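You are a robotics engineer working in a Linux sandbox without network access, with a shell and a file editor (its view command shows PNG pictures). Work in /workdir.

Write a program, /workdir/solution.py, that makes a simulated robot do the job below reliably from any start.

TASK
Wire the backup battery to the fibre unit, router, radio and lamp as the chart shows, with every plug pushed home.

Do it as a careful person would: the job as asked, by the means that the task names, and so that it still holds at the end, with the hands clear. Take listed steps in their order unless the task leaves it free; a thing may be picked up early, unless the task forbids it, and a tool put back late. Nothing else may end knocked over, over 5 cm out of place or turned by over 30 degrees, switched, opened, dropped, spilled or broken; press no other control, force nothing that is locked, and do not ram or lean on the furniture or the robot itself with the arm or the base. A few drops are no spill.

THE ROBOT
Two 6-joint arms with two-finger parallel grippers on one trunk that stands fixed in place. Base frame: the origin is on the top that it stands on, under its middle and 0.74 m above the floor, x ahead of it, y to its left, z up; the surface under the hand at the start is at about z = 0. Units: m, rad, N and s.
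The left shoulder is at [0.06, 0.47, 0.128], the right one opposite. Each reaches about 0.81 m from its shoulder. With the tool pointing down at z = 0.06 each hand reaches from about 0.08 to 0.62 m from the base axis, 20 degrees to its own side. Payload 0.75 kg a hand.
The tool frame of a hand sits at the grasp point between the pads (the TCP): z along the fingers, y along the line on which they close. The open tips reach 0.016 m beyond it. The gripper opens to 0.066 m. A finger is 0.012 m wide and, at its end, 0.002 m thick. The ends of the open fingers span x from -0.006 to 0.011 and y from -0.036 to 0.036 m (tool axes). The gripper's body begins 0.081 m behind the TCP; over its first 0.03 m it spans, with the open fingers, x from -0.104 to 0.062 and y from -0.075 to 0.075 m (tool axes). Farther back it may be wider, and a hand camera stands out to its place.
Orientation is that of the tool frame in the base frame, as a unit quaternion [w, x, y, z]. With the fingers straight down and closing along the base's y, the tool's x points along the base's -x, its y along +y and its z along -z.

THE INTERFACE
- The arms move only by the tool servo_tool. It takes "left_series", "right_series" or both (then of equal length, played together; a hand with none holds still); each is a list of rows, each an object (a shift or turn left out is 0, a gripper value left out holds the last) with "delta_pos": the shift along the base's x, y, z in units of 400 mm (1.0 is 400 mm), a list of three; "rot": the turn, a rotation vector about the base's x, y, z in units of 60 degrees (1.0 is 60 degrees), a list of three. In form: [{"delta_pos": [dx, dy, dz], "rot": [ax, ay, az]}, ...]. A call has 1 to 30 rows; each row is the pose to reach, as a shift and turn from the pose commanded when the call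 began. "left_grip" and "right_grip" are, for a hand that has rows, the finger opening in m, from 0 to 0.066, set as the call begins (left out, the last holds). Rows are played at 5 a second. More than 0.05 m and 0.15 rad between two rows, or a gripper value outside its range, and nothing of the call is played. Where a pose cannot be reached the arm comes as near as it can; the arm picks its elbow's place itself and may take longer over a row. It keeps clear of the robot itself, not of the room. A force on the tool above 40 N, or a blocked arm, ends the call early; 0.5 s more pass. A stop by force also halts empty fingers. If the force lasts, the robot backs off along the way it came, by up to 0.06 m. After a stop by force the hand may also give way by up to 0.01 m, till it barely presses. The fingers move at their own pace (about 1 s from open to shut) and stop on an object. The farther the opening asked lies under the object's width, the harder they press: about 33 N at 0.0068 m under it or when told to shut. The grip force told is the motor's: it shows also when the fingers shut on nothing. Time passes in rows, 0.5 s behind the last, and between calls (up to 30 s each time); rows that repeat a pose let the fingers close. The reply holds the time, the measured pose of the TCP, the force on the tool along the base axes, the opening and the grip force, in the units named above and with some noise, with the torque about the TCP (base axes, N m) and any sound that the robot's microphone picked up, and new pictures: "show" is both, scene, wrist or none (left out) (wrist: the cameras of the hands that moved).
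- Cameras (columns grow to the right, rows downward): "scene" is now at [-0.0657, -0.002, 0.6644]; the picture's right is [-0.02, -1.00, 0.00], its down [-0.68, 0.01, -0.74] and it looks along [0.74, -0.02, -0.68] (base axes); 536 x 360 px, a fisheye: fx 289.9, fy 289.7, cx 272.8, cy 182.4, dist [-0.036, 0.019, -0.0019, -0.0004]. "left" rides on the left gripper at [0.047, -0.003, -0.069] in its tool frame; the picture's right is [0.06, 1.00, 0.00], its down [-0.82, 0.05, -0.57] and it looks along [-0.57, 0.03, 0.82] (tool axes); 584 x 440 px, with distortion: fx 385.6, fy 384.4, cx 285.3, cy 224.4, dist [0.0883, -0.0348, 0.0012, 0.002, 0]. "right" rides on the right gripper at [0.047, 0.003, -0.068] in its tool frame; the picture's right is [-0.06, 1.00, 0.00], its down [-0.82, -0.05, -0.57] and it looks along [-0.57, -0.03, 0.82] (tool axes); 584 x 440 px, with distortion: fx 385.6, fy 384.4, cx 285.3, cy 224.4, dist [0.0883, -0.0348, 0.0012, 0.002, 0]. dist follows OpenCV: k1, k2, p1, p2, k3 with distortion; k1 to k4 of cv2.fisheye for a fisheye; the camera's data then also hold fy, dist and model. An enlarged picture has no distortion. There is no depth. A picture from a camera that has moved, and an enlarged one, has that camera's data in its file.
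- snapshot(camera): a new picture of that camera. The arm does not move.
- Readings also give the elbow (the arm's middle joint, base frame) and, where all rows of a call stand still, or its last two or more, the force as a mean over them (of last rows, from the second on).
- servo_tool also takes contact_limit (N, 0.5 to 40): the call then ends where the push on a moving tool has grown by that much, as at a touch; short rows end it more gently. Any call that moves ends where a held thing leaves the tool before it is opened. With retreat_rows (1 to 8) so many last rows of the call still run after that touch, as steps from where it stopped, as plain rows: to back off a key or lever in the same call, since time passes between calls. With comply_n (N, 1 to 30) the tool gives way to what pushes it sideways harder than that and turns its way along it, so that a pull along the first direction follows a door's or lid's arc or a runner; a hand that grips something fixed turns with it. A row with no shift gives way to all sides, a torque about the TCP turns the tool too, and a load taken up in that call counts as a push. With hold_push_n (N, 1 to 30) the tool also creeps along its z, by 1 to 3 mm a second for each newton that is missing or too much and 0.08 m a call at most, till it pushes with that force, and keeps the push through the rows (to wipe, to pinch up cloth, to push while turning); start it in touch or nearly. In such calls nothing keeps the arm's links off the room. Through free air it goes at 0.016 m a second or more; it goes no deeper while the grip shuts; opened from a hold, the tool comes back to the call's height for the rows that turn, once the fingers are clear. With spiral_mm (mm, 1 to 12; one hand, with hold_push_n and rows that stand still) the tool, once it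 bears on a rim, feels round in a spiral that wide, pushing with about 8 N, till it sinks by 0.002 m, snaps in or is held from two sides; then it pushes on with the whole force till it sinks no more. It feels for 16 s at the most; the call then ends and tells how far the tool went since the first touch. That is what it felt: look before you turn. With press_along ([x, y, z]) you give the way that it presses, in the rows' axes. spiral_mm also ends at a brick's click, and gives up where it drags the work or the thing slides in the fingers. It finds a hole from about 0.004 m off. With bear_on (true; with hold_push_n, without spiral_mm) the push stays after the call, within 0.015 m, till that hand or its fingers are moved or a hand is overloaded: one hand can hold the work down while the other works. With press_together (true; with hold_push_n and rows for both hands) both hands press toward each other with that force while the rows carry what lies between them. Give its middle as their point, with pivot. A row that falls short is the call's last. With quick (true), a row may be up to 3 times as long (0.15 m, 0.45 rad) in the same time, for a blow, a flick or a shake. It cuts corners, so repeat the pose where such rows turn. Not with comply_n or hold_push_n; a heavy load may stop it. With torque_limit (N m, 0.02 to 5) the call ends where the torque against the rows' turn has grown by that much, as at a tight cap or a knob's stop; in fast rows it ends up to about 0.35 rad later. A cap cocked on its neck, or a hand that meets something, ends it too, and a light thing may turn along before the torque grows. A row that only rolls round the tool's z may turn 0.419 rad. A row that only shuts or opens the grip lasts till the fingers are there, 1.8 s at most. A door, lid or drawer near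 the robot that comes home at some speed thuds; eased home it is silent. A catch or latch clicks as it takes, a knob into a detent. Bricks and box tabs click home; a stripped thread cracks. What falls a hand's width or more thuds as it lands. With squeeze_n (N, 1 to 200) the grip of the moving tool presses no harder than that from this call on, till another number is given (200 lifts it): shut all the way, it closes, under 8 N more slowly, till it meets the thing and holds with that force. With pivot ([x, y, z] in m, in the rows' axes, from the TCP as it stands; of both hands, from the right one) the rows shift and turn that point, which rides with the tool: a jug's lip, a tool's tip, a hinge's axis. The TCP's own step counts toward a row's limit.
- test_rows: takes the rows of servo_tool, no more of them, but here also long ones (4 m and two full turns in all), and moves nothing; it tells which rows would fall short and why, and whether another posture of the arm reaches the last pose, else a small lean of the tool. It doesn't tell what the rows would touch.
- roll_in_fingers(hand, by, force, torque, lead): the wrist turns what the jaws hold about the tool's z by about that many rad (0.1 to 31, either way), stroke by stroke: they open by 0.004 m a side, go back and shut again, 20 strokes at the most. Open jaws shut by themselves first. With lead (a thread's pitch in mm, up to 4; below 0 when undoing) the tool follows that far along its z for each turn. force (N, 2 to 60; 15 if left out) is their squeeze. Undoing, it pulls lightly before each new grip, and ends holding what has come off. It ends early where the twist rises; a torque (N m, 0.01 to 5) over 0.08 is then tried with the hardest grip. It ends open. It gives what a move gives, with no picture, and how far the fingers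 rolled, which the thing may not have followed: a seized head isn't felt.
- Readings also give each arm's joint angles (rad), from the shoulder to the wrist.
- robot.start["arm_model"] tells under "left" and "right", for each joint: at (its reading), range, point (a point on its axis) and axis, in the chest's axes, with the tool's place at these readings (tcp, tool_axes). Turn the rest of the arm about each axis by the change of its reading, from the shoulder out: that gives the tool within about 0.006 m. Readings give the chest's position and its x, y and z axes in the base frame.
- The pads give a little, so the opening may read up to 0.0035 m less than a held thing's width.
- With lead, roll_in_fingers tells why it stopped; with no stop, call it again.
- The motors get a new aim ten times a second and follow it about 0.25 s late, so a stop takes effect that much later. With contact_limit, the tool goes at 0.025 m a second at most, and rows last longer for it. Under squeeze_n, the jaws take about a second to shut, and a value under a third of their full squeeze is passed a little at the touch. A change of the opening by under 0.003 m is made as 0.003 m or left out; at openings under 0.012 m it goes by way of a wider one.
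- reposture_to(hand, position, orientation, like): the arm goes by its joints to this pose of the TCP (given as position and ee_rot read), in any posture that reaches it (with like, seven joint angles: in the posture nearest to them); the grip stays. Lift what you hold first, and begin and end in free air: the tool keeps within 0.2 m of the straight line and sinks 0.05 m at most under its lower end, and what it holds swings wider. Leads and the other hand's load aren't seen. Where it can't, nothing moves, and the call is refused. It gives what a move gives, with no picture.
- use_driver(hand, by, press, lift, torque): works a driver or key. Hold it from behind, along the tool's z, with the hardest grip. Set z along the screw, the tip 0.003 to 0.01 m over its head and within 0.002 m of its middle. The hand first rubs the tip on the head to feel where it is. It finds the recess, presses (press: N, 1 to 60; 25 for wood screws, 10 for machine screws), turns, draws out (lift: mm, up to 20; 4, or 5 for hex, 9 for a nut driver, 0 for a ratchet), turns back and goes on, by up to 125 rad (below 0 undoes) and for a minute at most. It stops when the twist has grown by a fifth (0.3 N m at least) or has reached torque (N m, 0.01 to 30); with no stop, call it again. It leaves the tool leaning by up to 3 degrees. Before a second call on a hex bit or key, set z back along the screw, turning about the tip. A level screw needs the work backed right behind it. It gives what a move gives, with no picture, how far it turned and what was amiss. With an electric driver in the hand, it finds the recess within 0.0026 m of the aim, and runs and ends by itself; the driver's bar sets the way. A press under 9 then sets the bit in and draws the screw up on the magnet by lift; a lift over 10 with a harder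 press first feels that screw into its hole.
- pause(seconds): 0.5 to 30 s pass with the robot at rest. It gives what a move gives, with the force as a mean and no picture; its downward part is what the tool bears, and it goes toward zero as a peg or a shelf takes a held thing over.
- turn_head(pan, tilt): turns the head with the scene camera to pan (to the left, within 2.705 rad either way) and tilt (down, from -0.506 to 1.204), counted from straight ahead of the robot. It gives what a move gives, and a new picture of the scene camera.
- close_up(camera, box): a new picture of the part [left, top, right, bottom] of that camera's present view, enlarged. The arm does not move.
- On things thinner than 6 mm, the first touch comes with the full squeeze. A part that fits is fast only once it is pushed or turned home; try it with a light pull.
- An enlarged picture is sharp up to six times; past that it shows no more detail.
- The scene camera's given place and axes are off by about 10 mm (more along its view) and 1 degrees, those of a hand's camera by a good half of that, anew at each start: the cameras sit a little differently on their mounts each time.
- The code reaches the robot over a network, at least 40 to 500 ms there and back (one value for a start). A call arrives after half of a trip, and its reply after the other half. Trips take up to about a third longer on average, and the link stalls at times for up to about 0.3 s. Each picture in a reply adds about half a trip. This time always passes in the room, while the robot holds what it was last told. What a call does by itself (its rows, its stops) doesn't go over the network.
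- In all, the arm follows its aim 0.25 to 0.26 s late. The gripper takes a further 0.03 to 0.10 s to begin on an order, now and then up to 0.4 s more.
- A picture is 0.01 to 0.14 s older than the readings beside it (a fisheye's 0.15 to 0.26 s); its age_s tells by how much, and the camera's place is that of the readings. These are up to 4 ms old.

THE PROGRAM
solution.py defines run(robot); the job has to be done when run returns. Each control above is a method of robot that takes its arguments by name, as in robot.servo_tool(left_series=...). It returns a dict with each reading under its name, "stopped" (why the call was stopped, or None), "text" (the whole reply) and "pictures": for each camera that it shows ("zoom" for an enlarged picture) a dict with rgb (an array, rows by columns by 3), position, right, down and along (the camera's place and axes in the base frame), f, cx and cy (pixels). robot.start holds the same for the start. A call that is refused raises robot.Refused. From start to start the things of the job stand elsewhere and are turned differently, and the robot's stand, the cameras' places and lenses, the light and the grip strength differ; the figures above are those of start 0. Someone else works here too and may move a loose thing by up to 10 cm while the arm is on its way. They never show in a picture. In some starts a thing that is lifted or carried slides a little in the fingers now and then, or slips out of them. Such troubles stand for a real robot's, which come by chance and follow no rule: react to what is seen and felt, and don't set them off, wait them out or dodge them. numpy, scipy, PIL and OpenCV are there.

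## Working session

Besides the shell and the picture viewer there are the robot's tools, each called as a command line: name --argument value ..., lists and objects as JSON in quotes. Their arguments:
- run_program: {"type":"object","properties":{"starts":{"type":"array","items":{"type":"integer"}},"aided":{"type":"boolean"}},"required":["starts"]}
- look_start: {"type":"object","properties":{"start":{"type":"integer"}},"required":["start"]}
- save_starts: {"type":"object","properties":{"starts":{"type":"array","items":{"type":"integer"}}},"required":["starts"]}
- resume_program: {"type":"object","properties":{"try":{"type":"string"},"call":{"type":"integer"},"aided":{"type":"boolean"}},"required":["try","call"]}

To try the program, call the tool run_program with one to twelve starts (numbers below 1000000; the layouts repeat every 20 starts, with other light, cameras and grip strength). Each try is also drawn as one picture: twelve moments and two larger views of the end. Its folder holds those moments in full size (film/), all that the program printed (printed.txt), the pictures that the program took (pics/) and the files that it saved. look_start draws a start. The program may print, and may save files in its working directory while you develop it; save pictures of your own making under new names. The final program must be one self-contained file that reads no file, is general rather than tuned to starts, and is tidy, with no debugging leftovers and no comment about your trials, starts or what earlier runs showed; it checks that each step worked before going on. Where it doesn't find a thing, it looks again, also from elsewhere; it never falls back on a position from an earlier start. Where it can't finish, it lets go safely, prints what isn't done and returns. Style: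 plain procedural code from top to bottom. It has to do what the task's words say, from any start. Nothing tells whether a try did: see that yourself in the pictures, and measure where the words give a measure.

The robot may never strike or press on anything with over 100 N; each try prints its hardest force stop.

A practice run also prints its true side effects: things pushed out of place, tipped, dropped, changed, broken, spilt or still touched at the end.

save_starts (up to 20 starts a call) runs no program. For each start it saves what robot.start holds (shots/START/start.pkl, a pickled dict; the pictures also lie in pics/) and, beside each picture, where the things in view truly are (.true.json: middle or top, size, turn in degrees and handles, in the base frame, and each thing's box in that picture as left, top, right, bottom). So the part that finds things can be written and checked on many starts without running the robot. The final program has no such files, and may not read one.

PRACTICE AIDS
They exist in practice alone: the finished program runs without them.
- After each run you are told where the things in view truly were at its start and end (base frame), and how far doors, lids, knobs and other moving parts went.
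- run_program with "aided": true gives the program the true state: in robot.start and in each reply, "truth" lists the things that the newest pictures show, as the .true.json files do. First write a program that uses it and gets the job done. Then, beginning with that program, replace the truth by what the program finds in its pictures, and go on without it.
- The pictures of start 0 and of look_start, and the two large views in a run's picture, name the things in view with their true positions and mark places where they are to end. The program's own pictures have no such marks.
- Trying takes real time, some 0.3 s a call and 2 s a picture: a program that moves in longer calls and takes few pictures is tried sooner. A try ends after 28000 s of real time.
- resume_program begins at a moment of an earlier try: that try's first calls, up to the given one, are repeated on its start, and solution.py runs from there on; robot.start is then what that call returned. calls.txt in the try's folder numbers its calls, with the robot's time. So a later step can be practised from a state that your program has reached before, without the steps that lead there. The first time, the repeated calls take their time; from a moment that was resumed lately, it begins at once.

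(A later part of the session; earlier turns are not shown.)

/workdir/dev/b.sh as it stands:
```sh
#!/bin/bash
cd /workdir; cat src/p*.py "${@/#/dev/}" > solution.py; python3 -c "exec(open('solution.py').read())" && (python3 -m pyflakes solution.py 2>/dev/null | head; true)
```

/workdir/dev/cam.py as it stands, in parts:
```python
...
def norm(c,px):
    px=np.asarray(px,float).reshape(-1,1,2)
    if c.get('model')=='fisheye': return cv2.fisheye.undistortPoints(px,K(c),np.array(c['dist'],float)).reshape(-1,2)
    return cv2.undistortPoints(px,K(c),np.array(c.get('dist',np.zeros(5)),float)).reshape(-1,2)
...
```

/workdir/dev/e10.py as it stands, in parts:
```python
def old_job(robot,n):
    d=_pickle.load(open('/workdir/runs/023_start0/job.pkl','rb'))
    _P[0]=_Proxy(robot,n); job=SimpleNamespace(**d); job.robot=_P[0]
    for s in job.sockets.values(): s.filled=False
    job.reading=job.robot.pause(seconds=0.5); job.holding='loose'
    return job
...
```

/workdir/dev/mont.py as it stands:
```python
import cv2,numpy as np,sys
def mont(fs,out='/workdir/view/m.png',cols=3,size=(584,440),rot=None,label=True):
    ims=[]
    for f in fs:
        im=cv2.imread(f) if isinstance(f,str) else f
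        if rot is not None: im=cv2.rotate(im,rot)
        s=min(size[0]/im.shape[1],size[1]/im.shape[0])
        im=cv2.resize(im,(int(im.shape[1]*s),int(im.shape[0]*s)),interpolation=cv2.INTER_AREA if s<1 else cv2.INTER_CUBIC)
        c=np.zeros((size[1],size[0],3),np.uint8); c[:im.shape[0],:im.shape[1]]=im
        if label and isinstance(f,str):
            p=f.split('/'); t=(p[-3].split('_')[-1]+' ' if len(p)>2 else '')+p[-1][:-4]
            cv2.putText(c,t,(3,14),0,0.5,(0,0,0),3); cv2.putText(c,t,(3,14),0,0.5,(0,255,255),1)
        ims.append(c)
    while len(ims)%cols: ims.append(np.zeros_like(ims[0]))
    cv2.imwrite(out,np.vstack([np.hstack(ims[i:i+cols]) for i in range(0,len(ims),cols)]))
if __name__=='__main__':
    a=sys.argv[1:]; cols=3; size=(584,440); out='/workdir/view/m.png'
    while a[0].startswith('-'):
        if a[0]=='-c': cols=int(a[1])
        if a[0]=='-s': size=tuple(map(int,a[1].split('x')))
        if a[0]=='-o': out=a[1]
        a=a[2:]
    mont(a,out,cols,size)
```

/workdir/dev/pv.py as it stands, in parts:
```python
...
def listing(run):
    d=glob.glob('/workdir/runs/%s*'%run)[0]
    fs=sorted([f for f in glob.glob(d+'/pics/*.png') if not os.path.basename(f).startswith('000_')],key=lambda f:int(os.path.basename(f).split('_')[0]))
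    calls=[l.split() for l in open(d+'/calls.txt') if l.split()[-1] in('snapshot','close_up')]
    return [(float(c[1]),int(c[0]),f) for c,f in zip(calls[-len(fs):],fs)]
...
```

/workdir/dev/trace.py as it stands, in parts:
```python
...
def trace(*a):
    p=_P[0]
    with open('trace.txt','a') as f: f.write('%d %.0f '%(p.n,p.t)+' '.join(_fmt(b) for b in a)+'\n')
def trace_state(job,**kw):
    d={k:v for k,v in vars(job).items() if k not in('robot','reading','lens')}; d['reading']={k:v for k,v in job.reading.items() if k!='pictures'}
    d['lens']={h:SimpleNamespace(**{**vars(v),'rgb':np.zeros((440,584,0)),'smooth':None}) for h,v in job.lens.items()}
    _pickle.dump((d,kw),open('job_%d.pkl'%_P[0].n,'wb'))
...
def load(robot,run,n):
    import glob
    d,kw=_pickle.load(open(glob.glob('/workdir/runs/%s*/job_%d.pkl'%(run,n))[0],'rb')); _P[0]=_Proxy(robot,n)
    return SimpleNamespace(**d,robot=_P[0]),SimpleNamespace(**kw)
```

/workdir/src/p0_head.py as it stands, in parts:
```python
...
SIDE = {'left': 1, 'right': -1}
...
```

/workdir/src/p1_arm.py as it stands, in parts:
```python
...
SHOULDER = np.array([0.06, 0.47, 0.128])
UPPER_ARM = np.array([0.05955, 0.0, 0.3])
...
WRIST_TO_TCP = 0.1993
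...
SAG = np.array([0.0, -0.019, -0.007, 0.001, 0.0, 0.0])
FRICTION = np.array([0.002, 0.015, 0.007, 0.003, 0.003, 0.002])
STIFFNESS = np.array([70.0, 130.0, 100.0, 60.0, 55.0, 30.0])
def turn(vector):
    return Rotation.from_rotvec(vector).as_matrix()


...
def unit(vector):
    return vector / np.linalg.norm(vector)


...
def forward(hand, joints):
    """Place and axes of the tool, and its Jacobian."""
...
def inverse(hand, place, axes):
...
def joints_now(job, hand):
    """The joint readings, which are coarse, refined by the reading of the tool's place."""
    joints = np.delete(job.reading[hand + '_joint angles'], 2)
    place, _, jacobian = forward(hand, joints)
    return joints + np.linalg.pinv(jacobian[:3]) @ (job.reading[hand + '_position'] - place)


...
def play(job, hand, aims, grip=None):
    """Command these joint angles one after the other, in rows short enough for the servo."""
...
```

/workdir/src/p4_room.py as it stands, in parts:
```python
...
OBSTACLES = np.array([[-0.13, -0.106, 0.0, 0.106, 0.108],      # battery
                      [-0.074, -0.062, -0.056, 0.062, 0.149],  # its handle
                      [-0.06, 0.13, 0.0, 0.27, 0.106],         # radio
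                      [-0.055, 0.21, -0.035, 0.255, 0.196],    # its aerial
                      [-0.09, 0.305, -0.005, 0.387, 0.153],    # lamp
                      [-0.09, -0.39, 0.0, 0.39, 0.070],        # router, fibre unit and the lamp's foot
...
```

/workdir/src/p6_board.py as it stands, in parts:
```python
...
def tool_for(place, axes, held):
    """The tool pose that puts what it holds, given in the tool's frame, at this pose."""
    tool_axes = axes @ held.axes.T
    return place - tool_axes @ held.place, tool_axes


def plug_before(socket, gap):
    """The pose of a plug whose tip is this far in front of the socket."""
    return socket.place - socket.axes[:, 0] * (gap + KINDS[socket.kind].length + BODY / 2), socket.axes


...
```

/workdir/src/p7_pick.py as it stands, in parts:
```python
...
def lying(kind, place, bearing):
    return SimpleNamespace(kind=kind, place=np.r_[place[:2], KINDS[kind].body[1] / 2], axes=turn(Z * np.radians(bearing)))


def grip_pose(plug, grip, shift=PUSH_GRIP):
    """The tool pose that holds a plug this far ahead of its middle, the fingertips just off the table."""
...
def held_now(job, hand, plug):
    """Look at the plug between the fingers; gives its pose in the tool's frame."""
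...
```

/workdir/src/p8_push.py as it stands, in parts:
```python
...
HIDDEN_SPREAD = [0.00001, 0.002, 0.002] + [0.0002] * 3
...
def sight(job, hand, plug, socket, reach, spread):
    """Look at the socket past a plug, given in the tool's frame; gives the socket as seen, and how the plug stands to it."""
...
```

```bash
cd /workdir; cut -c1-240 runs/027_start0/trace.txt; tail -3 runs/026_start0/calls.txt
```

```text
214 361 repo 44 tip [2.126 1.607 -0.5663] d [-0.3015 -41.18 1.892 5.758 -3.3 0.7759] [12.1 -15.5 -0.8]
215 362 repo 41 tip [1.785 1.311 -0.1882] d [0.4688 -38.85 -0.8556 5.841 -1.191 1.575] [13.7 -15.7 -0.7]
216 363 repo 38 tip [2.188 1.258 -0.010] d [-0.3059 -38.94 -0.2928 6.367 -3.01 0.4316] [13.2 -15.8 -1.1]
217 364 repo 35 tip [1.434 0.928 0.4212] d [0.7249 -37.98 -0.060 7.318 -2.667 2.343] [12.8 -14.6 -1.6]
218 364 repo 32 tip [1.812 0.9054 -0.1787] d [0.9565 -37.58 -3.187 5.533 -0.034 3.306] [13.3 -16.2 -0.9]
219 365 repo 29 tip [2.053 0.2554 -0.6168] d [0.9054 -36.98 -5.915 6.808 0.1947 2.32] [12.4 -14.9 -0.9]
220 366 repo 26 tip [0.902 0.853 -0.003] d [1.667 -40.67 3.54 7.238 -4.467 2.382] [12.6 -14.5 -1.4]
221 367 repo 23 tip [0.9899 0.3354 -0.1058] d [1.923 -36.83 -3.554 7.748 0.6843 3.491] [12.5 -15.1 -0.2]
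222 368 repo 20 tip [1.2 0.88 0.053] d [0.7219 -39.61 1.955 8.262 -3.396 1.646] [11.7 -14.7 -0.8]
223 369 repo 17 tip [1.414 0.4149 0.017] d [1.358 -36.9 -3.279 7.358 -0.4512 0.8447] [11.5 -14.9 -1.2]
224 370 repo 14 tip [1.593 1.128 0.453] d [-0.020 -38.89 1.888 7.693 -3.641 1.087] [10.8 -14.4 -1.2]
225 370 repo 11 tip [1.429 1.395 0.2949] d [0.8766 -38.99 1.42 5.527 -1.815 0.372] [10.4 -12.8 -2]
225 370 == mean [1.502 0.8353 0.032 0.8807 -38.34 -0.7484 6.985 -1.86 1.822] sd [0.4013 0.3683 0.2976 0.6487 1.226 2.915 0.8762 1.741 1.067] sd diff [0.4932 0.4997 0.3882 0.8273 2.329 5.178 1.153 3.232 1.126]
227 373 one 44 tip [2.233 0.7589 -0.2814] d [1.536 -37.88 -3.933 3.384 -1.75 1.776] [12.6 -15 0.3]
228 374 one 41 tip [1.363 0.9672 0.2068] d [2.31 -36.89 -3.263 3.753 0.4322 3.575] [13.9 -15.4 -0.5]
229 375 one 38 tip [1.968 0.9017 0.2898] d [1.127 -36.26 -4.311 4.613 -0.2861 2.432] [13.8 -15.7 -0.8]
230 376 one 35 tip [1.082 1.073 0.1449] d [2.796 -37.42 -2.302 3.345 0.7832 2.343] [11.9 -15.4 -0.5]
231 377 one 32 tip [1.825 1.274 -0.2753] d [1.304 -36.86 -4.878 3.631 2.864 3.306] [13.5 -14.3 -0.6]
232 378 one 29 tip [1.69 0.9587 0.2516] d [1.59 -36.36 -3.992 4.248 0.7421 2.32] [12.3 -15.1 -1.9]
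233 379 one 26 tip [1.385 0.1733 0.1408] d [2.764 -33.63 -9.113 4.878 3.845 2.382] [12.3 -14.5 -1.2]
234 380 one 23 tip [1.282 -0.207 0.1522] d [2.802 -33.4 -9.332 6.138 3.254 3.491] [11.5 -14.8 -1.6]
235 380 one 20 tip [1.185 0.8137 0.4915] d [2.279 -36.54 -2.479 4.776 0.025 1.646] [12.9 -14.8 -1.4]
236 381 one 17 tip [1.292 0.598 0.541] d [2.33 -35.98 -3.398 4.895 -0.1259 0.8447] [11.9 -14.6 -1.1]
237 382 one 14 tip [1.262 1.035 0.8287] d [1.363 -36.5 -1.1 5.877 -0.7681 1.087] [10.9 -15 -0.1]
238 383 one 11 tip [1.181 0.931 0.6512] d [1.584 -36.48 -1.671 6.024 -0.1754 0.372] [11.2 -14.3 -1]
238 383 == mean [1.415 0.7552 0.3216 1.994 -35.94 -4.258 4.843 1.016 2.022] sd [0.2873 0.4283 0.2996 0.6357 1.269 2.724 0.9094 1.586 0.9706] sd diff [0.3968 0.4967 0.2799 0.9257 1.485 3.169 0.862 1.861 0.8999]
240 387 rows 44 tip [1.802 0.6389 -0.2656] d [1.268 -39.03 -1.223 5.971 -3.507 0.7759] [12.3 -13.4 -1.3]
241 388 rows 41 tip [0.9895 0.4257 0.015] d [2.68 -40.84 3.257 5.938 -6.512 1.575] [13.2 -15.1 -1.5]
242 390 rows 38 tip [1.274 0.2698 -0.9265] d [2.125 -42.06 2.234 7.003 -5.862 0.4316] [12.7 -15.4 -1.3]
243 392 rows 35 tip [1.241 0.7351 0.6613] d [1.2 -40.77 5.538 7.485 -8.627 0.3427] [12.1 -14.9 -1.2]
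244 393 rows 32 tip [1.352 0.085 0.6154] d [1.674 -38.86 1.746 7.789 -7.499 1.306] [13.3 -14.5 -0.7]
245 395 rows 29 tip [1.226 0.4922 -0.049] d [2.007 -40.73 2.894 6.42 -6.164 1.32] [12.6 -15.4 -0.9]
246 397 rows 26 tip [1.095 0.3669 0.3628] d [1.951 -40.59 4.162 7.311 -7.911 0.3818] [13.1 -14.7 -1]
247 398 rows 23 tip [0.9897 0.2431 0.3656] d [2.036 -39.8 2.933 7.818 -6.816 0.4909] [11.8 -13.9 -0.2]
248 400 rows 20 tip [0.7686 0.4605 0.5472] d [2.054 -39.28 2.927 7.947 -5.659 -0.3544] [11.4 -14.2 -0.9]
249 402 rows 17 tip [1.193 -0.1964 0.6743] d [2.555 -37.66 -0.1745 6.962 -6.089 0.8447] [9.6 -12.9 -1.2]
250 404 rows 14 tip [1.022 -0.2342 0.2742] d [2.62 -38.21 -0.3165 7.597 -5.128 1.087] [10.6 -13.5 -0.6]
251 405 rows 11 tip [1.152 0.045 1.079] d [1.759 -36.7 -0.036 8.117 -5.388 0.372] [11.1 -13 -0.9]
251 405 == mean [1.131 0.2268 0.3605 1.998 -39.47 2.191 7.445 -6.514 0.6222] sd [0.161 0.2915 0.5135 0.3896 1.557 1.836 0.4983 1.101 0.4925] sd diff [0.1916 0.3927 0.6276 0.4924 1.138 2.078 0.7283 1.392 0.711]
253 410 long 44 tip [2.087 1.161 1.004] d [1.9 -42.19 7.722 1.444 -12.05 0.7759] [12.4 -15.5 -1.2]
254 412 long 41 tip [1.609 0.5597 0.5771] d [3.132 -40.71 3.857 2.075 -8.972 1.575] [13.1 -15.6 0.1]
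255 414 long 38 tip [1.922 0.3135 0.8941] d [3.45 -40.21 3.445 0.7475 -10.56 2.432] [11.6 -14.7 -1.1]
256 416 long 35 tip [1.747 0.4695 0.5959] d [3.237 -41.79 5.564 1.474 -11.15 2.343] [12.2 -15.6 -0.5]
257 419 long 32 tip [1.199 -0.023 1.064] d [4.496 -39.6 3.436 1.733 -9.951 3.306] [12 -14.6 -0.2]
258 421 long 29 tip [1.112 -0.238 0.8728] d [4.548 -39.3 2.402 2.666 -9.326 2.32] [12.3 -15.1 -1.5]
259 423 long 26 tip [1.674 0.1005 0.3622] d [3.525 -40.11 1.921 2.153 -8.407 2.382] [12.3 -14.3 -1.4]
260 425 long 23 tip [0.9705 -0.017 0.1975] d [4.381 -40.32 2.297 2.998 -7.14 3.491] [11.3 -13.3 -0.8]
261 428 long 20 tip [1.018 0.2871 1.036] d [3.939 -40.35 5.172 2.868 -9.93 1.646] [11 -12.6 -2.1]
262 430 long 17 tip [0.8776 -0.098 0.2441] d [4.092 -41.16 4.118 4.242 -8.941 2.845] [10.9 -13.2 -1.8]
263 432 long 14 tip [1.15 -0.068 0.6926] d [3.324 -40.57 4.534 4.782 -10.22 3.087] [11.1 -14.1 -2.1]
264 434 long 11 tip [1.141 -0.1029 0.9279] d [4.049 -38.31 1.208 3.206 -7.374 2.372] [9.1 -10.6 -2]
264 434 == mean [1.281 0.062 0.6887 3.904 -40.17 3.41 2.687 -9.3 2.622] sd [0.344 0.2132 0.3081 0.467 0.9155 1.372 1.168 1.264 0.5261] sd diff [0.3619 0.2718 0.4965 0.7233 1.239 1.841 0.8465 1.562 0.975]
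266 437 repo 44 tip [1.8 1.596 -0.1805] d [0.9449 -39.64 0.3242 3.889 -1.622 0.7759] [13.8 -15.1 -0.9]
267 438 repo 41 tip [1.321 0.8933 -0.3696] d [2.538 -38.93 -1.604 3.856 -0.8899 1.575] [13.1 -15.1 -1.4]
268 439 repo 38 tip [1.916 0.4884 -0.1833] d [1.688 -37.16 -4.47 4.804 -1.068 2.432] [12.3 -14.8 -0.1]
269 440 repo 35 tip [0.9765 0.6603 0.3695] d [3.37 -37.78 -1.112 3.507 -1.838 2.343] [13.2 -16.1 -1.2]
270 441 repo 32 tip [1.525 0.6662 -0.1651] d [2.312 -37.33 -3.81 4.07 0.2136 3.306] [13.3 -15.1 -1.7]
271 442 repo 29 tip [1.587 0.2419 -0.8159] d [2.572 -37.63 -5.547 4.679 0.906 2.32] [12.3 -15.1 -1.4]
272 442 repo 26 tip [1.397 0.951 0.2607] d [1.71 -38.15 -0.555 5.141 -1.921 0.3818] [13.6 -14.6 -1]
273 443 repo 23 tip [1.121 0.3603 0.092] d [3.221 -36.62 -3.982 4.259 0.1683 1.491] [12.5 -14.1 -1.4]
274 444 repo 20 tip [1.016 0.7956 0.4301] d [2.779 -39.15 1.745 4.287 -3.844 1.646] [12.6 -14.3 -1.3]
275 445 repo 17 tip [1.199 0.2844 0.5591] d [2.777 -36.51 -2.538 5.086 -1.97 0.8447] [10.5 -13.9 -0.9]
276 446 repo 14 tip [1.178 1.205 0.8543] d [1.338 -38.96 3.237 5.756 -4.356 1.087] [11.6 -15.1 -1.2]
277 447 repo 11 tip [1.103 0.2189 0.4795] d [2.432 -36.3 -2.829 6.411 -1.329 0.372] [11.5 -14 -2.4]
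277 447 == mean [1.302 0.5873 0.1881 2.42 -37.56 -1.986 4.8 -1.504 1.622] sd [0.2833 0.3126 0.452 0.6362 0.9301 2.668 0.8052 1.609 0.9223] sd diff [0.3766 0.6078 0.5283 1.077 1.812 4.462 0.7143 2.406 0.9225]
277 447 time_s: 446.8
left_position: [0.352, 0.0485, 0.0551]
left_ee_rot: [-0.005, 0.996, -0.003, -0.094]
left_contact_force: [11.5, -14.0, -2.4]
left_moment: [0.24, 0.06, -0.04]
left_opening: 0.0159
left_grasp_force: 32.7
left_joint angles: [0.911, 0.724, 0.0, 1.054, 0.14, 1.489, -2.258]
left_elbow: [0.209, 0.2781, 0.3129]
right_position: [0.4194, -0.4601, 0.2142]
right_ee_rot: [-0.006, -0.643, 0.766, 0.004]
right_contact_force: [-0.3, -0.5, 0.9]
right_moment: [-0.02, 0.0, 0.05]
right_opening: 0.032
right_grasp_force: 0.0
right_joint angles: [0.03, 0.012, 0.0, 1.604, -0.003, 1.541, -1.37]
right_elbow: [0.1232, -0.4679, 0.4271]
chest position: [-0.0001, 0.0, 0.1282]
chest axes: [[1.0, 0.0, 0.0], [0.0, 1.0, 0.0], [0.0, 0.0, 1.0]]
head pan, tilt: [-0.021, 0.744]
212 359.0 s servo_tool
213 359.1 s close_up
214 359.4 s close_up
```

```bash
cd /workdir; cat > dev/fr.py <<'EOF'
import sys; exec(open('/workdir/dev/off.py').read())
S=np.concatenate([np.loadtxt(glob.glob('/workdir/runs/%s*/servo.txt'%r)[0]) for r in sys.argv[1:]])
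for side in (1,-1):
    T=[];D=[];W=[]
    for r in S[(S[:,1]==side)&(S[:,2]==0)]:
        hand='left' if r[1]>0 else 'right'
        aim,q,F=r[3:9],r[9:15],r[15:21]
        p,a,J=forward(hand,q)
        Jw=J[:3]+np.cross(J[3:].T,-a[:,2]*WRIST_TO_TCP).T
        T.append(np.r_[(-Jw.T@F[:3])[:3],(-J[3:].T@F[3:])[3:]]);D.append(aim-q);W.append(r[21:27])
    if not T: continue
    T,D,W=map(np.array,(T,D,W))
    for j in range(6):
        a,b=W[:,j]>0,W[:,j]<0
        if not a.any() or not b.any(): continue
        print(side,j,'n',a.sum(),b.sum(),'d+ %.1f (%.1f) d- %.1f (%.1f)'%(np.median(D[a,j])*1000,D[a,j].std()*1000,np.median(D[b,j])*1000,D[b,j].std()*1000),'tau+ %.2f tau- %.2f'%(np.median(T[a,j]),np.median(T[b,j])),'K %.0f'%((np.median(T[a,j])-np.median(T[b,j]))/(np.median(D[a,j])-np.median(D[b,j]))))
EOF
python3 dev/fr.py 026 027
```

```text
1 0 n 61 14 d+ 2.7 (1.3) d- -2.4 (1.4) tau+ 0.11 tau- -0.20 K 61
1 1 n 14 61 d+ -7.2 (2.4) d- -38.3 (2.9) tau+ 1.25 tau- -2.95 K 135
1 2 n 61 14 d+ 0.2 (5.0) d- -13.9 (4.6) tau+ 0.68 tau- -1.01 K 120
1 3 n 48 27 d+ 4.8 (2.1) d- 1.8 (2.4) tau+ 0.08 tau- -0.06 K 47
1 4 n 14 61 d+ 2.4 (4.0) d- -4.9 (4.9) tau+ 0.23 tau- -0.23 K 64
1 5 n 58 17 d+ 1.5 (2.1) d- -3.6 (2.3) tau+ 0.01 tau- -0.01 K 4
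```

```bash
cd /workdir; sed -i 's/^STIFFNESS = .*/STIFFNESS = np.array([70.0, 135.0, 120.0, 58.0, 58.0, 10.0])/' src/p1_arm.py; cat > dev/e12.py <<'EOF'
def press2(job,hand,held,seen,depth,axial,side,rows=5):
    place,axes=tool_for(*plug_before(seen,-depth),held)
    joints=inverse(hand,place,axes); J=forward(hand,joints)[2]
    force=seen.axes@np.r_[axial,side]; way=seen.axes@(np.r_[0,side] if np.any(side) else X)
    job.way[hand]=np.sign(np.linalg.solve(J,np.r_[way,0,0,0]))
    aim=joints+SAG+job.trim[hand]+FRICTION*job.way[hand]+J.T@np.r_[force,np.cross(axes@held.tip,force)]/STIFFNESS
    play(job,hand,list(np.linspace(job.aim[hand],aim,rows)[1:])+[aim])
    trace('press',axial,side,'d',(aim-joints_now(job,hand)-SAG)*1000,'M',job.reading[hand+'_moment'])
def run(robot):
    job,k=load(robot,'026',214); hand='left'; job.reading=job.robot.pause(seconds=0.5); held,seen=k.held,k.seen
    job.trim[hand]=np.array([0.7,-4.3,-6.5,2.3,-1.2,-1])/1000*0+job.trim[hand]
    trace('trim',job.trim[hand]*1000)
    now=sight(job,hand,held,seen,0.003,HIDDEN_SPREAD); first=held
    for lateral in (0.01,1.5,3,5):
        press2(job,hand,held,now,now.miss[0]+0.0005,5,-lateral*unit(now.miss[1:]))
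        held=held_now(job,hand,held); now=sight(job,hand,held,now,0.003,HIDDEN_SPREAD)
        if now.gap<0.0063: break
    trace_state(job,held=held,seen=now)
    for F in (5,8,11,14,17,20,23):
        press2(job,hand,held,now,0.009-now.gap+0.001,F,np.zeros(2))
        held=held_now(job,hand,held); now=sight(job,hand,held,now,0.003,HIDDEN_SPREAD)
        trace_state(job,held=held,seen=now)
        if now.gap<0.0006 or (held.place-first.place)@held.axes[:,0]<-0.003: break
EOF
dev/b.sh trace.py e12.py
```

```text
(no output)
```

resume_program --try "026_start0" --call 214

```text
start 0: the program ran to its end; ended at 371 s after 17 calls; force stops 0; side effects: bk orange lead a is still touched; picture: runs/028_start0/film.png
truly, at the start (base frame, m): yellow lead middle [0.447, -0.094, 0.003]; yellow round plug middle [0.478, 0.149, 0.006], turned 7.0 degrees; yellow round plug middle [0.386, -0.333, 0.006], turned 170.0 degrees; blue lead middle [0.4, -0.004, 0.004]; blue round plug middle [0.407, 0.242, 0.006], turned 3.0 degrees; blue round plug middle [0.424, -0.248, 0.006], turned -162.0 degrees; white lead middle [0.516, -0.017, 0.003]; white flat plug middle [0.485, -0.26, 0.005], turned 173.0 degrees; white small flat plug middle [0.548, 0.226, 0.005], turned -7.0 degrees; orange lead middle [0.457, 0.096, 0.003]; orange flat plug middle [0.377, -0.128, 0.005], turned 148.0 degrees
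truly, at the end (base frame, m): yellow lead middle [0.479, -0.287, 0.004]; yellow round plug middle [0.464, -0.051, 0.006], turned -14.0 degrees; yellow round plug middle [0.52, -0.525, 0.006], turned -180.0 degrees; blue lead middle [0.454, -0.289, 0.003]; blue round plug middle [0.44, -0.044, 0.007], turned 8.0 degrees; blue round plug middle [0.43, -0.528, 0.006], turned 162.0 degrees; white lead middle [0.447, 0.147, 0.008]; white flat plug middle [0.471, -0.096, 0.007], turned -156.0 degrees; white small flat plug middle [0.432, 0.39, 0.005], turned 14.0 degrees; orange lead middle [0.46, 0.217, 0.01]; orange flat plug middle [0.33, 0.055, 0.043], turned 91.0 degrees
```

```bash
cd /workdir; cut -c1-240 runs/028_start0/trace.txt
```

```text
215 361 trim [2.339 -8.583 6.768 2.602 -5.607 1.798]
216 361  sight 0.8614 miss [0.9627 -1.246 -0.1252] gap 8.008 [-0.4923 0.6535 0.2248] at [314.2 48.27 39.24] [-0.4728 -4.45 0.5296] F [10.7 -13.1 -2.4]
217 362 press 5 [0.010 0.001] d [32.22 11.42 3.378 18.94 8.963 2.186] M [0.020 -0.23 -0.020]
218 362 held 0.9609 [-2.412 0.1095 13.76] [-24.56 0.4588 19.95] [-0.3812 15.63 -0.8287] 0.016
219 362  sight 0.9553 miss [3.031 -0.2238 -0.055] gap 6.037 [-0.3141 0.006 -0.062] at [314.2 48.07 39.18] [-0.4749 -4.45 0.5249] F [4.5 1.5 1.9]
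220 365 press 5 [0.000 0.000] d [37.07 -16.4 15.65 18.16 9.118 -3.522] M [0.090 -0.010 0.030]
221 365 held 0.9604 [-2.441 0.1411 13.8] [-24.6 0.4973 19.97] [-0.3853 15.55 -0.8457] 0.016
222 365  sight 0.9625 miss [3.019 -0.1291 0.033] gap 5.928 [0.1158 0.038 0.6625] at [314.1 48.08 39.23] [-0.4767 -4.449 0.5204] F [19 -16.3 -2.4]
223 367 press 8 [0.000 0.000] d [56.2 -9.126 11.33 23.44 25.11 -11.28] M [0.070 -0.18 0.1]
224 367 held 0.9613 [-2.401 0.1436 13.75] [-24.54 0.513 19.96] [-0.3779 15.66 -0.8799] 0.016
225 367  sight 0.9599 miss [3.102 -0.048 0.050] gap 5.746 [0.3138 0.3113 1.313] at [314.1 47.88 39.34] [-0.4789 -4.448 0.515] F [20.7 -15.3 -4]
226 369 press 11 [0.000 0.000] d [69.34 -5.803 11.84 28.61 26.82 -14.16] M [-0.34 -0.39 0.26]
227 369 held 0.9569 [-2.351 0.1832 13.85] [-24.43 0.6502 20.27] [-0.1918 16.21 -1.152] 0.016
228 369  sight 0.9376 miss [7.203 -0.1068 0.8012] gap 0.7351 [-0.1586 0.3423 1.373] at [314.2 47.47 38.64] [-0.4755 -4.449 0.5169] F [13.5 -5.8 -5.8]
229 371 press 14 [0.000 0.000] d [89.56 -4.797 22.4 43.11 33.58 -7.849] M [-0.23 -0.71 0.090]
230 371 held 0.9633 [-2.356 0.1963 13.91] [-24.45 0.6339 20.3] [-0.2658 16.14 -1.067] 0.016
231 371  sight 0.9705 miss [9.363 0.030 -0.064] gap -0.3364 [0.2654 0.1759 0.7379] at [314.1 47.56 39.48] [-0.4758 -4.448 0.5157] F [18.7 -6.6 -7.5]
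```

```bash
cd /workdir; grep -n " down " runs/024_start0/trace.txt | awk '{print}' | tr '\n' ';' | cut -c1-2500; echo; python3 - <<'EOF'
import sys; exec(open('/workdir/dev/off.py').read())
d=pickle.load(open('/workdir/runs/023_start0/job.pkl','rb')); job=SimpleNamespace(**d)
def rep(hand,place,axes):
    joints=inverse(hand,place,axes)
    shoulder, wrist = SHOULDER * [1, SIDE[hand], 1], place - axes[:, 2] * WRIST_TO_TCP
    elbow = shoulder + turn(-Z * SIDE[hand] * joints[0]) @ turn(Y * joints[1]) @ UPPER_ARM
    links = np.r_[np.linspace(shoulder, elbow, 30), np.linspace(elbow, wrist, 30)]
    points = (links - job.board.place) @ job.board.axes
    beyond = np.maximum(points[:, None] - OBSTACLES[:, 2:], 0)
    beyond[..., :2] = np.maximum(beyond[..., :2], OBSTACLES[:, :2] - points[:, None, :2])
    D=np.linalg.norm(beyond,axis=2); i,j=np.unravel_index(D.argmin(),D.shape)
    print(hand,joints,'elbow',elbow,'wrist',wrist,'min',D.min(),'link pt',i,points[i],'obst',j)
g=SimpleNamespace(hand='left',facing=180,pitch=18,roll=0,lean=0)
p,a=grip_pose(lying('flat',np.array([0.3809,0.0252,0]),-159.4),g); rep('left',p-a[:,2]*0.007,a); rep('left',p,a)
p,a=grip_pose(lying('flat',np.array([0.3866,0.0204,0]),-159.4),g); rep('left',p-a[:,2]*0.06,a)
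p,a=grip_pose(lying('flat',np.array([0.4119,-0.0239,0]),-99.3),g); rep('left',p,a)
import re
last=None
for l in open('/workdir/runs/024_start0/trace.txt'):
    if l.startswith('pick'):
        m=re.match(r"pick (\w+) (\w+) (\{.*\}) \[(.*?)\] (\S+) (\S+)",l); last=(m[2],SimpleNamespace(**eval(m[3])),np.array(m[4].split(),float),float(m[5]))
    if l.startswith(' down'):
        p,a=grip_pose(lying(last[0],last[2],last[3]),last[1]); print(l.strip(),last[2],end=' '); rep(last[1].hand,p,a)
EOF
python3 dev/pv.py 024 -c 3 -s 584x440 291.1 302.8 308 310.6 320.2 
```

```text
26: down [-1.713 0.3411 -0.7558] 0.0170;35: down [0.2072 0.3121 -0.3975] 0.0161;43: down [0.4959 0.0402 -0.5498] 0.0181;51: down [-0.1601 -0.0588 -0.2144] 0.0181;60: down [1.328 -0.8648 0.634] 0.0185;78: down [-2.163 1.081 -7.174] 0.0166;224: down [1.06 -0.8273 -0.6917] 0.0176;241: down [1.616 0.4217 -1.855] 0.0165;250: down [0.361 -0.6625 -2.705] 0.0156;309: down [-2.32 -2.099 -5.226] 0.0167;388: down [-0.2157 -0.1119 0.0074] 0.0170;419: down [0.0308 0.9263 -1.096] 0.0188;427: down [0.7573 0.7195 1.021] 0.0169;472: down [-1.293 0.4084 1.049] 0.0180;480: down [-0.0436 -1.556 -2.678] 0.0220;508: down [-0.5684 -0.2691 -0.1902] 0.0244;534: down [-0.1727 -1.157 0.4691] 0.0210;562: down [-0.494 -0.4678 -0.0563] 0.0243;576: down [0.3019 -0.7123 0.3099] 0.0203;607: down [0.4002 0.3397 0.7482] 0.0240;641: down [0.1063 -0.2444 0.8061] 0.0226;655: down [-0.6517 1.069 1.378] 0.0185;671: down [0.2826 -0.0704 0.467] 0.0174;680: down [0.0932 -0.2064 0.2623] 0.0156;693: down [0.2531 1.055 -2.158] 0.0158;706: down [-0.3041 0.1206 0.2964] 0.0155;719: down [-0.1456 0.6343 -0.7311] 0.0155;732: down [0.1418 0.2032 -0.341] 0.0156;745: down [0.3882 0.1596 -1.223] 0.0156;758: down [0.5637 -0.3946 -0.3754] 0.0157;771: down [-0.1039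 0.5252 -2.031] 0.0154;785: down [-0.2328 -0.0466 -0.5141] 0.0167;795: down [0.2952 0.2738 0.3458] 0.0168;805: down [-0.81 0.4127 0.441] 0.0173;815: down [-0.443 0.6081 0.2254] 0.0171;825: down [-1.505 -0.6285 0.6447] 0.0170;835: down [-0.5493 -0.3331 0.2982] 0.0171;845: down [-0.0281 0.4703 -0.5511] 0.0174;855: down [-0.4725 0.4155 0.3048] 0.0171;865: down [0.3733 0.4564 0.2146] 0.0172;

left [ 0.829  0.917  0.816  0.291  1.531 -1.983] elbow [0.245 0.268 0.263] wrist [0.445 0.049 0.215] min 0.0563429943604923 link pt 37 [-0.025  0.238  0.251] obst 3
left [ 0.833  0.919  0.835  0.292  1.51  -1.985] elbow [0.245 0.267 0.263] wrist [0.443 0.049 0.208] min 0.05398524320109565 link pt 38 [-0.019  0.23   0.248] obst 3
left [ 0.801  1.007  0.474  0.294  1.78  -1.936] elbow [0.259 0.265 0.238] wrist [0.466 0.05  0.265] min 0.046073297048559024 link pt 34 [-0.031  0.259  0.242] obst 3
left [ 0.868  0.875  0.919  0.26   1.152 -0.948] elbow [0.234 0.265 0.274] wrist [0.423 0.042 0.208] min 0.057605247331902865 link pt 40 [-0.02   0.212  0.252] obst 3
down [-1.713 0.3411 -0.7558] 0.0170 [0.502 0.334 0.007] left [ 0.318  0.516  1.556 -0.     1.07  -1.492] elbow [0.25  0.407 0.36 ] wrist [0.5   0.325 0.216] min 0.13879488305469953 link pt 14 [-0.167  0.463  0.24 ] obst 4
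down [0.2072 0.3121 -0.3975] 0.0161 [0.551 0.224 0.005] left [ 0.48   0.825  0.988 -0.     1.328 -1.21 ] elbow [0.291 0.35  0.288] wrist [0.55  0.215 0.216] min 0.08412105383697493 link pt 17 [-0.123  0.423  0.222] obst 4
down [0.4959 0.0402 -0.5498] 0.0181 [ 0.39  -0.338  0.008] right [ 0.403  0.235  2.022  0.     0.884 -1.005] elbow [ 0.178 -0.42   0.406] wrist [ 0.391 -0.329  0.216] min 0.13976364749737707 link pt 53 [ 0.028 -0.324  0.255] obst 6
down [-0.1601 -0.0588 -0.2144] 0.0181 [ 0.433 -0.252  0.008] right [ 0.544  0.446  1.676  0.     1.019 -0.74 ] elbow [ 0.217 -0.375  0.373] wrist [ 0.435 -0.243  0.216] min 0.14500732189852308 link pt 46 [ 0.019 -0.279  0.286] obst 6
down [1.328 -0.8648 0.634] 0.0185 [ 0.413 -0.023  0.005] left [ 0.865  0.878  0.914  0.261  1.155 -0.951] elbow [0.234 0.265 0.274] wrist [0.424 0.042 0.208] min 0.05745610624480029 link pt 40 [-0.019  0.212  0.251] obst 3
down [-2.163 1.081 -7.174] 0.0166 [0.383 0.024 0.003] left [ 0.831  0.93   0.814  0.291  1.52  -1.984] elbow [0.246 0.266 0.26 ] wrist [0.445 0.048 0.208] min 0.052260601409201655 link pt 37 [-0.024  0.237  0.247] obst 3
down [1.06 -0.8273 -0.6917] 0.0176 [ 0.471 -0.113  0.008] right [ 0.729  0.812  1.014  0.     1.316 -1.011] elbow [ 0.253 -0.298  0.291] wrist [ 0.469 -0.104  0.216] min 0.0935439609969677 link pt 21 [-0.119 -0.322  0.246] obst 6
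down [1.616 0.4217 -1.855] 0.0165 [0.406 0.007 0.007] right [0.931 1.108 0.44  0.    1.594 0.866] elbow [ 0.236 -0.233  0.209] wrist [0.415 0.007 0.216] min 0.028043259470513605 link pt 25 [-0.107 -0.243  0.198] obst 6
down [0.361 -0.6625 -2.705] 0.0156 [ 0.397 -0.034  0.003] right [ 0.831  0.928  0.806  0.212  1.516 -2.689] elbow [ 0.246 -0.266  0.26 ] wrist [ 0.445 -0.048  0.211] min 0.0644259685522076 link pt 22 [-0.117 -0.292  0.228] obst 6
down [-2.32 -2.099 -5.226] 0.0167 [ 0.463 -0.05   0.004] right [ 0.741  0.732  1.19   0.217  0.971 -0.714] elbow [ 0.241 -0.305  0.311] wrist [ 0.449 -0.115  0.208] min 0.11036300605579519 link pt 21 [-0.128 -0.327  0.261] obst 6
down [-0.2157 -0.1119 0.0074] 0.0170 [ 0.43  -0.039  0.004] right [ 0.797  0.679  1.289  0.214  0.919 -0.688] elbow [ 0.224 -0.302  0.324] wrist [ 0.418 -0.104  0.208] min 0.10906225393823439 link pt 32 [-0.081 -0.265  0.316] obst 7
down [0.0308 0.9263 -1.096] 0.0188 [ 0.443 -0.47   0.008] right [ 0.023  0.3    1.92   0.     0.922 -1.425] elbow [ 0.205 -0.467  0.397] wrist [ 0.444 -0.461  0.216] min 0.18448504816750352 link pt 3 [-0.243 -0.446  0.156] obst 5
down [0.7573 0.7195 1.021] 0.0169 [ 0.429 -0.246  0.004] right [ 0.428  0.552  1.52   0.25   1.283 -2.362] elbow [ 0.249 -0.384  0.352] wrist [ 0.489 -0.274  0.208] min 0.1620178225587518 link pt 17 [-0.147 -0.396  0.259] obst 6
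down [-1.293 0.4084 1.049] 0.0180 [ 0.521 -0.426  0.007] right [ 0.114  0.522  1.545  0.     1.075 -1.357] elbow [ 0.26  -0.447  0.358] wrist [ 0.522 -0.417  0.216] min 0.17305040220578097 link pt 7 [-0.21  -0.441  0.184] obst 5
down [-0.0436 -1.556 -2.678] 0.0220 [ 0.43  -0.396  0.011] right [ 0.372  0.488  1.683 -0.326  1.331 -2.904] elbow [ 0.24  -0.4    0.365] wrist [ 0.471 -0.31   0.196] min 0.16421627821967053 link pt 44 [ 0.033 -0.333  0.283] obst 6
down [-0.5684 -0.2691 -0.1902] 0.0244 [ 0.346 -0.382  0.014] right [ 0.378  0.282  1.994 -0.122  1.207 -2.891] elbow [ 0.191 -0.418  0.4  ] wrist [ 0.403 -0.334  0.205] min 0.14400753754834608 link pt 52 [ 0.033 -0.331  0.252] obst 6
down [-0.1727 -1.157 0.4691] 0.0210 [ 0.348 -0.385  0.009] right [ 0.379  0.282  1.996 -0.144  1.201 -2.939] elbow [ 0.191 -0.418  0.4  ] wrist [ 0.403 -0.333  0.205] min 0.14365190608648856 link pt 52 [ 0.033 -0.33   0.252] obst 6
down [-0.494 -0.4678 -0.0563] 0.0243 [ 0.345 -0.379  0.014] right [ 0.383  0.286  1.988 -0.11   1.213 -2.863] elbow [ 0.192 -0.417  0.399] wrist [ 0.404 -0.332  0.205] min 0.14377956452977755 link pt 51 [ 0.027 -0.332  0.258] obst 6
down [0.3019 -0.7123 0.3099] 0.0203 [ 0.41  -0.375  0.009] right [ 0.321  0.454  1.706 -0.099  1.328 -2.86 ] elbow [ 0.236 -0.412  0.371] wrist [ 0.472 -0.333  0.205] min 0.17572123427915168 link pt 45 [ 0.04  -0.347  0.285] obst 6
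down [0.4002 0.3397 0.7482] 0.0240 [ 0.345 -0.369  0.013] right [ 0.397  0.297  1.971 -0.087  1.224 -2.815] elbow [ 0.193 -0.414  0.397] wrist [ 0.405 -0.325  0.205] min 0.14234903897061738 link pt 51 [ 0.029 -0.326  0.258] obst 6
down [0.1063 -0.2444 0.8061] 0.0226 [ 0.342 -0.359  0.011] right [ 0.318  0.269  2.002  0.085  1.176 -2.929] elbow [ 0.19  -0.427  0.401] wrist [ 0.408 -0.355  0.208] min 0.15679304715407516 link pt 51 [ 0.03  -0.352  0.261] obst 6
down [-0.6517 1.069 1.378] 0.0185 [ 0.408 -0.364  0.006] right [ 0.247  0.43   1.735  0.083  1.282 -2.916] elbow [ 0.234 -0.426  0.376] wrist [ 0.475 -0.365  0.208] min 0.17806139958942177 link pt 5 [-0.228 -0.439  0.171] obst 5
down [0.2826 -0.0704 0.467] 0.0174 [0.434 0.383 0.006] left [ 0.25   0.311  1.902 -0.     0.929 -1.058] elbow [0.204 0.433 0.395] wrist [0.437 0.374 0.216] min 0.12687933354576306 link pt 54 [0.078 0.408 0.247] obst 4
down [0.0932 -0.2064 0.2623] 0.0156 [0.445 0.19  0.001] left [ 0.534  0.949  0.833  0.217  1.837 -2.708] elbow [0.3   0.328 0.254] wrist [0.552 0.179 0.191] min 0.05980136825573366 link pt 18 [-0.11   0.405  0.206] obst 4
down [0.2531 1.055 -2.158] 0.0158 [0.412 0.175 0.001] left [ 0.57   0.832  1.059  0.277  1.697 -2.596] elbow [0.28  0.329 0.286] wrist [0.52  0.175 0.191] min 0.08160855628727186 link pt 17 [-0.129  0.411  0.221] obst 4
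down [-0.3041 0.1206 0.2964] 0.0155 [0.411 0.175 0.   ] left [ 0.572  0.828  1.067  0.274  1.695 -2.603] elbow [0.28  0.329 0.287] wrist [0.519 0.175 0.191] min 0.08231489266828826 link pt 17 [-0.13   0.411  0.221] obst 4
down [-0.1456 0.6343 -0.7311] 0.0155 [0.413 0.175 0.   ] left [ 0.569  0.834  1.057  0.275  1.699 -2.6  ] elbow [0.281 0.329 0.286] wrist [0.521 0.175 0.191] min 0.08136334460019509 link pt 17 [-0.129  0.411  0.22 ] obst 4
down [0.1418 0.2032 -0.341] 0.0156 [0.413 0.175 0.001] left [ 0.57   0.835  1.054  0.275  1.7   -2.6  ] elbow [0.281 0.328 0.285] wrist [0.521 0.175 0.191] min 0.08113274841348968 link pt 17 [-0.129  0.41   0.22 ] obst 4
down [0.3882 0.1596 -1.223] 0.0156 [0.412 0.175 0.   ] left [ 0.571  0.832  1.059  0.272  1.7   -2.606] elbow [0.28  0.328 0.286] wrist [0.52  0.174 0.191] min 0.0815932463563234 link pt 17 [-0.129  0.41   0.221] obst 4
down [0.5637 -0.3946 -0.3754] 0.0157 [0.413 0.175 0.001] left [ 0.569  0.832  1.059  0.279  1.696 -2.592] elbow [0.281 0.329 0.286] wrist [0.521 0.176 0.191] min 0.08158436278989616 link pt 17 [-0.129  0.411  0.221] obst 4
down [-0.1039 0.5252 -2.031] 0.0154 [0.412 0.175 0.001] left [ 0.572  0.833  1.058  0.271  1.701 -2.608] elbow [0.28  0.328 0.286] wrist [0.52  0.174 0.191] min 0.08145469336546873 link pt 17 [-0.129  0.41   0.22 ] obst 4
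down [-0.2328 -0.0466 -0.5141] 0.0167 [0.515 0.455 0.006] left [ 0.053  0.49   1.601 -0.     1.051 -1.683] elbow [0.253 0.46  0.365] wrist [0.513 0.446 0.216] min 0.15361631498993752 link pt 12 [-0.178  0.489  0.226] obst 4
down [0.2952 0.2738 0.3458] 0.0168 [0.429 0.437 0.006] left [ 0.108  0.277  1.956 -0.     0.908 -0.875] elbow [0.199 0.455 0.4  ] wrist [0.434 0.43  0.216] min 0.1422738548826657 link pt 54 [0.075 0.457 0.248] obst 4
down [-0.81 0.4127 0.441] 0.0173 [0.428 0.436 0.007] left [ 0.108  0.278  1.954 -0.     0.909 -0.706] elbow [0.199 0.455 0.4  ] wrist [0.434 0.43  0.216] min 0.14249046015880382 link pt 54 [0.075 0.457 0.247] obst 4
down [-0.443 0.6081 0.2254] 0.0171 [0.427 0.435 0.007] left [ 0.111  0.277  1.957 -0.     0.908 -0.67 ] elbow [0.198 0.455 0.4  ] wrist [0.433 0.429 0.216] min 0.141669832596451 link pt 54 [0.074 0.457 0.248] obst 4
down [-1.505 -0.6285 0.6447] 0.0170 [0.427 0.437 0.007] left [ 0.106  0.275  1.959 -0.     0.907 -0.683] elbow [0.198 0.455 0.4  ] wrist [0.433 0.43  0.216] min 0.14236230347690626 link pt 54 [0.074 0.458 0.248] obst 4
down [-0.5493 -0.3331 0.2982] 0.0171 [0.428 0.436 0.007] left [ 0.108  0.278  1.954 -0.     0.909 -0.695] elbow [0.199 0.455 0.4  ] wrist [0.434 0.43  0.216] min 0.14245945874226906 link pt 54 [0.075 0.457 0.247] obst 4
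down [-0.0281 0.4703 -0.5511] 0.0174 [0.425 0.443 0.007] left [ 0.092  0.269  1.97  -0.     0.903 -0.732] elbow [0.196 0.457 0.401] wrist [0.431 0.436 0.216] min 0.14387156310285557 link pt 54 [0.072 0.463 0.248] obst 4
down [-0.4725 0.4155 0.3048] 0.0171 [0.427 0.438 0.007] left [ 0.102  0.276  1.958 -0.     0.907 -0.7  ] elbow [0.198 0.456 0.4  ] wrist [0.433 0.432 0.216] min 0.14305648721258618 link pt 54 [0.074 0.459 0.248] obst 4
down [0.3733 0.4564 0.2146] 0.0172 [0.426 0.441 0.007] left [ 0.097  0.272  1.964 -0.     0.905 -0.717] elbow [0.197 0.457 0.401] wrist [0.432 0.434 0.216] min 0.1435638191495293 link pt 54 [0.073 0.461 0.248] obst 4
```

View /workdir/runs/028_start0/film.png

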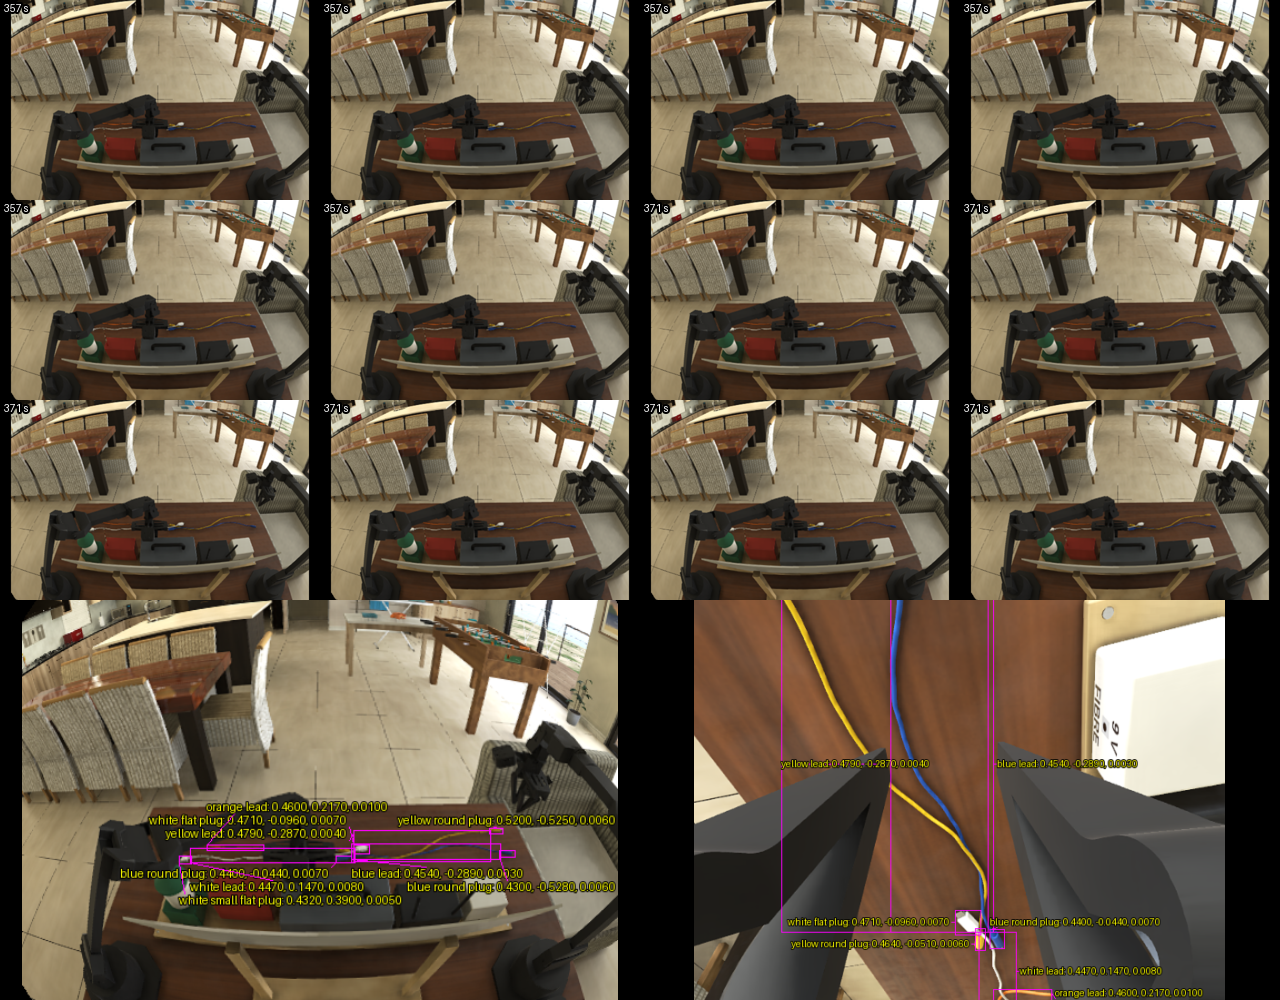

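```bash
cd /workdir; head -c 600 runs/024_start0/calls.txt | tr '\n' ';'; python3 dev/pv.py 024 -c 4 -s 438x330 0:110 >/dev/null; python3 - <<'EOF'
import sys; exec(open('/workdir/dev/off.py').read())
L=listing('024')
print([(t,c,f.split('/')[-1]) for t,c,f in L if t<130 and 'zoom' not in f])
import glob
print(sorted(glob.glob('/workdir/runs/019_start0/pics/*.png')))
EOF
```

```text
1 2.6 s reposture_to;2 5.2 s reposture_to;3 9.8 s servo_tool;4 11.5 s servo_tool;5 11.6 s close_up;6 16.9 s servo_tool;7 17.7 s reposture_to;8 22.4 s servo_tool;9 24.2 s servo_tool;10 24.3 s close_up;11 29.5 s servo_tool;12 30.3 s reposture_to;13 35.4 s servo_tool;14 36.6 s servo_tool;15 36.8 s snapshot;16 42.6 s servo_tool;17 43.9 s servo_tool;18 44.7 s reposture_to;19 49.0 s servo_tool;20 49.1 s close_up;21 54.0 s servo_tool;22 54.9 s reposture_to;23 59.2 s servo_tool;24 59.3 s close_up;25 61.8 s servo_tool;26 61.9 s close_up;27 64.6 s servo_tool;28 64.7 s close_up;29 69.9 s servo_tool;30 71[(36.8, 15, '021_left.png'), (97.3, 44, '059_left.png'), (104.8, 47, '063_left.png'), (109.3, 50, '067_left.png'), (113.0, 52, '069_left.png')]
['/workdir/runs/019_start0/pics/000_left.png', '/workdir/runs/019_start0/pics/000_right.png', '/workdir/runs/019_start0/pics/000_scene.png', '/workdir/runs/019_start0/pics/006_left.png', '/workdir/runs/019_start0/pics/009_left.png', '/workdir/runs/019_start0/pics/010_zoom.png', '/workdir/runs/019_start0/pics/012_left.png', '/workdir/runs/019_start0/pics/014_left.png', '/workdir/runs/019_start0/pics/017_left.png', '/workdir/runs/019_start0/pics/020_left.png', '/workdir/runs/019_start0/pics/027_zoom.png', '/workdir/runs/019_start0/pics/033_zoom.png', '/workdir/runs/019_start0/pics/042_zoom.png', '/workdir/runs/019_start0/pics/051_zoom.png', '/workdir/runs/019_start0/pics/057_right.png',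 '/workdir/runs/019_start0/pics/060_right.png', '/workdir/runs/019_start0/pics/061_zoom.png', '/workdir/runs/019_start0/pics/063_right.png', '/workdir/runs/019_start0/pics/065_right.png', '/workdir/runs/019_start0/pics/068_right.png', '/workdir/runs/019_start0/pics/071_right.png', '/workdir/runs/019_start0/pics/075_zoom.png', '/workdir/runs/019_start0/pics/080_zoom.png', '/workdir/runs/019_start0/pics/085_zoom.png', '/workdir/runs/019_start0/pics/091_zoom.png']
```

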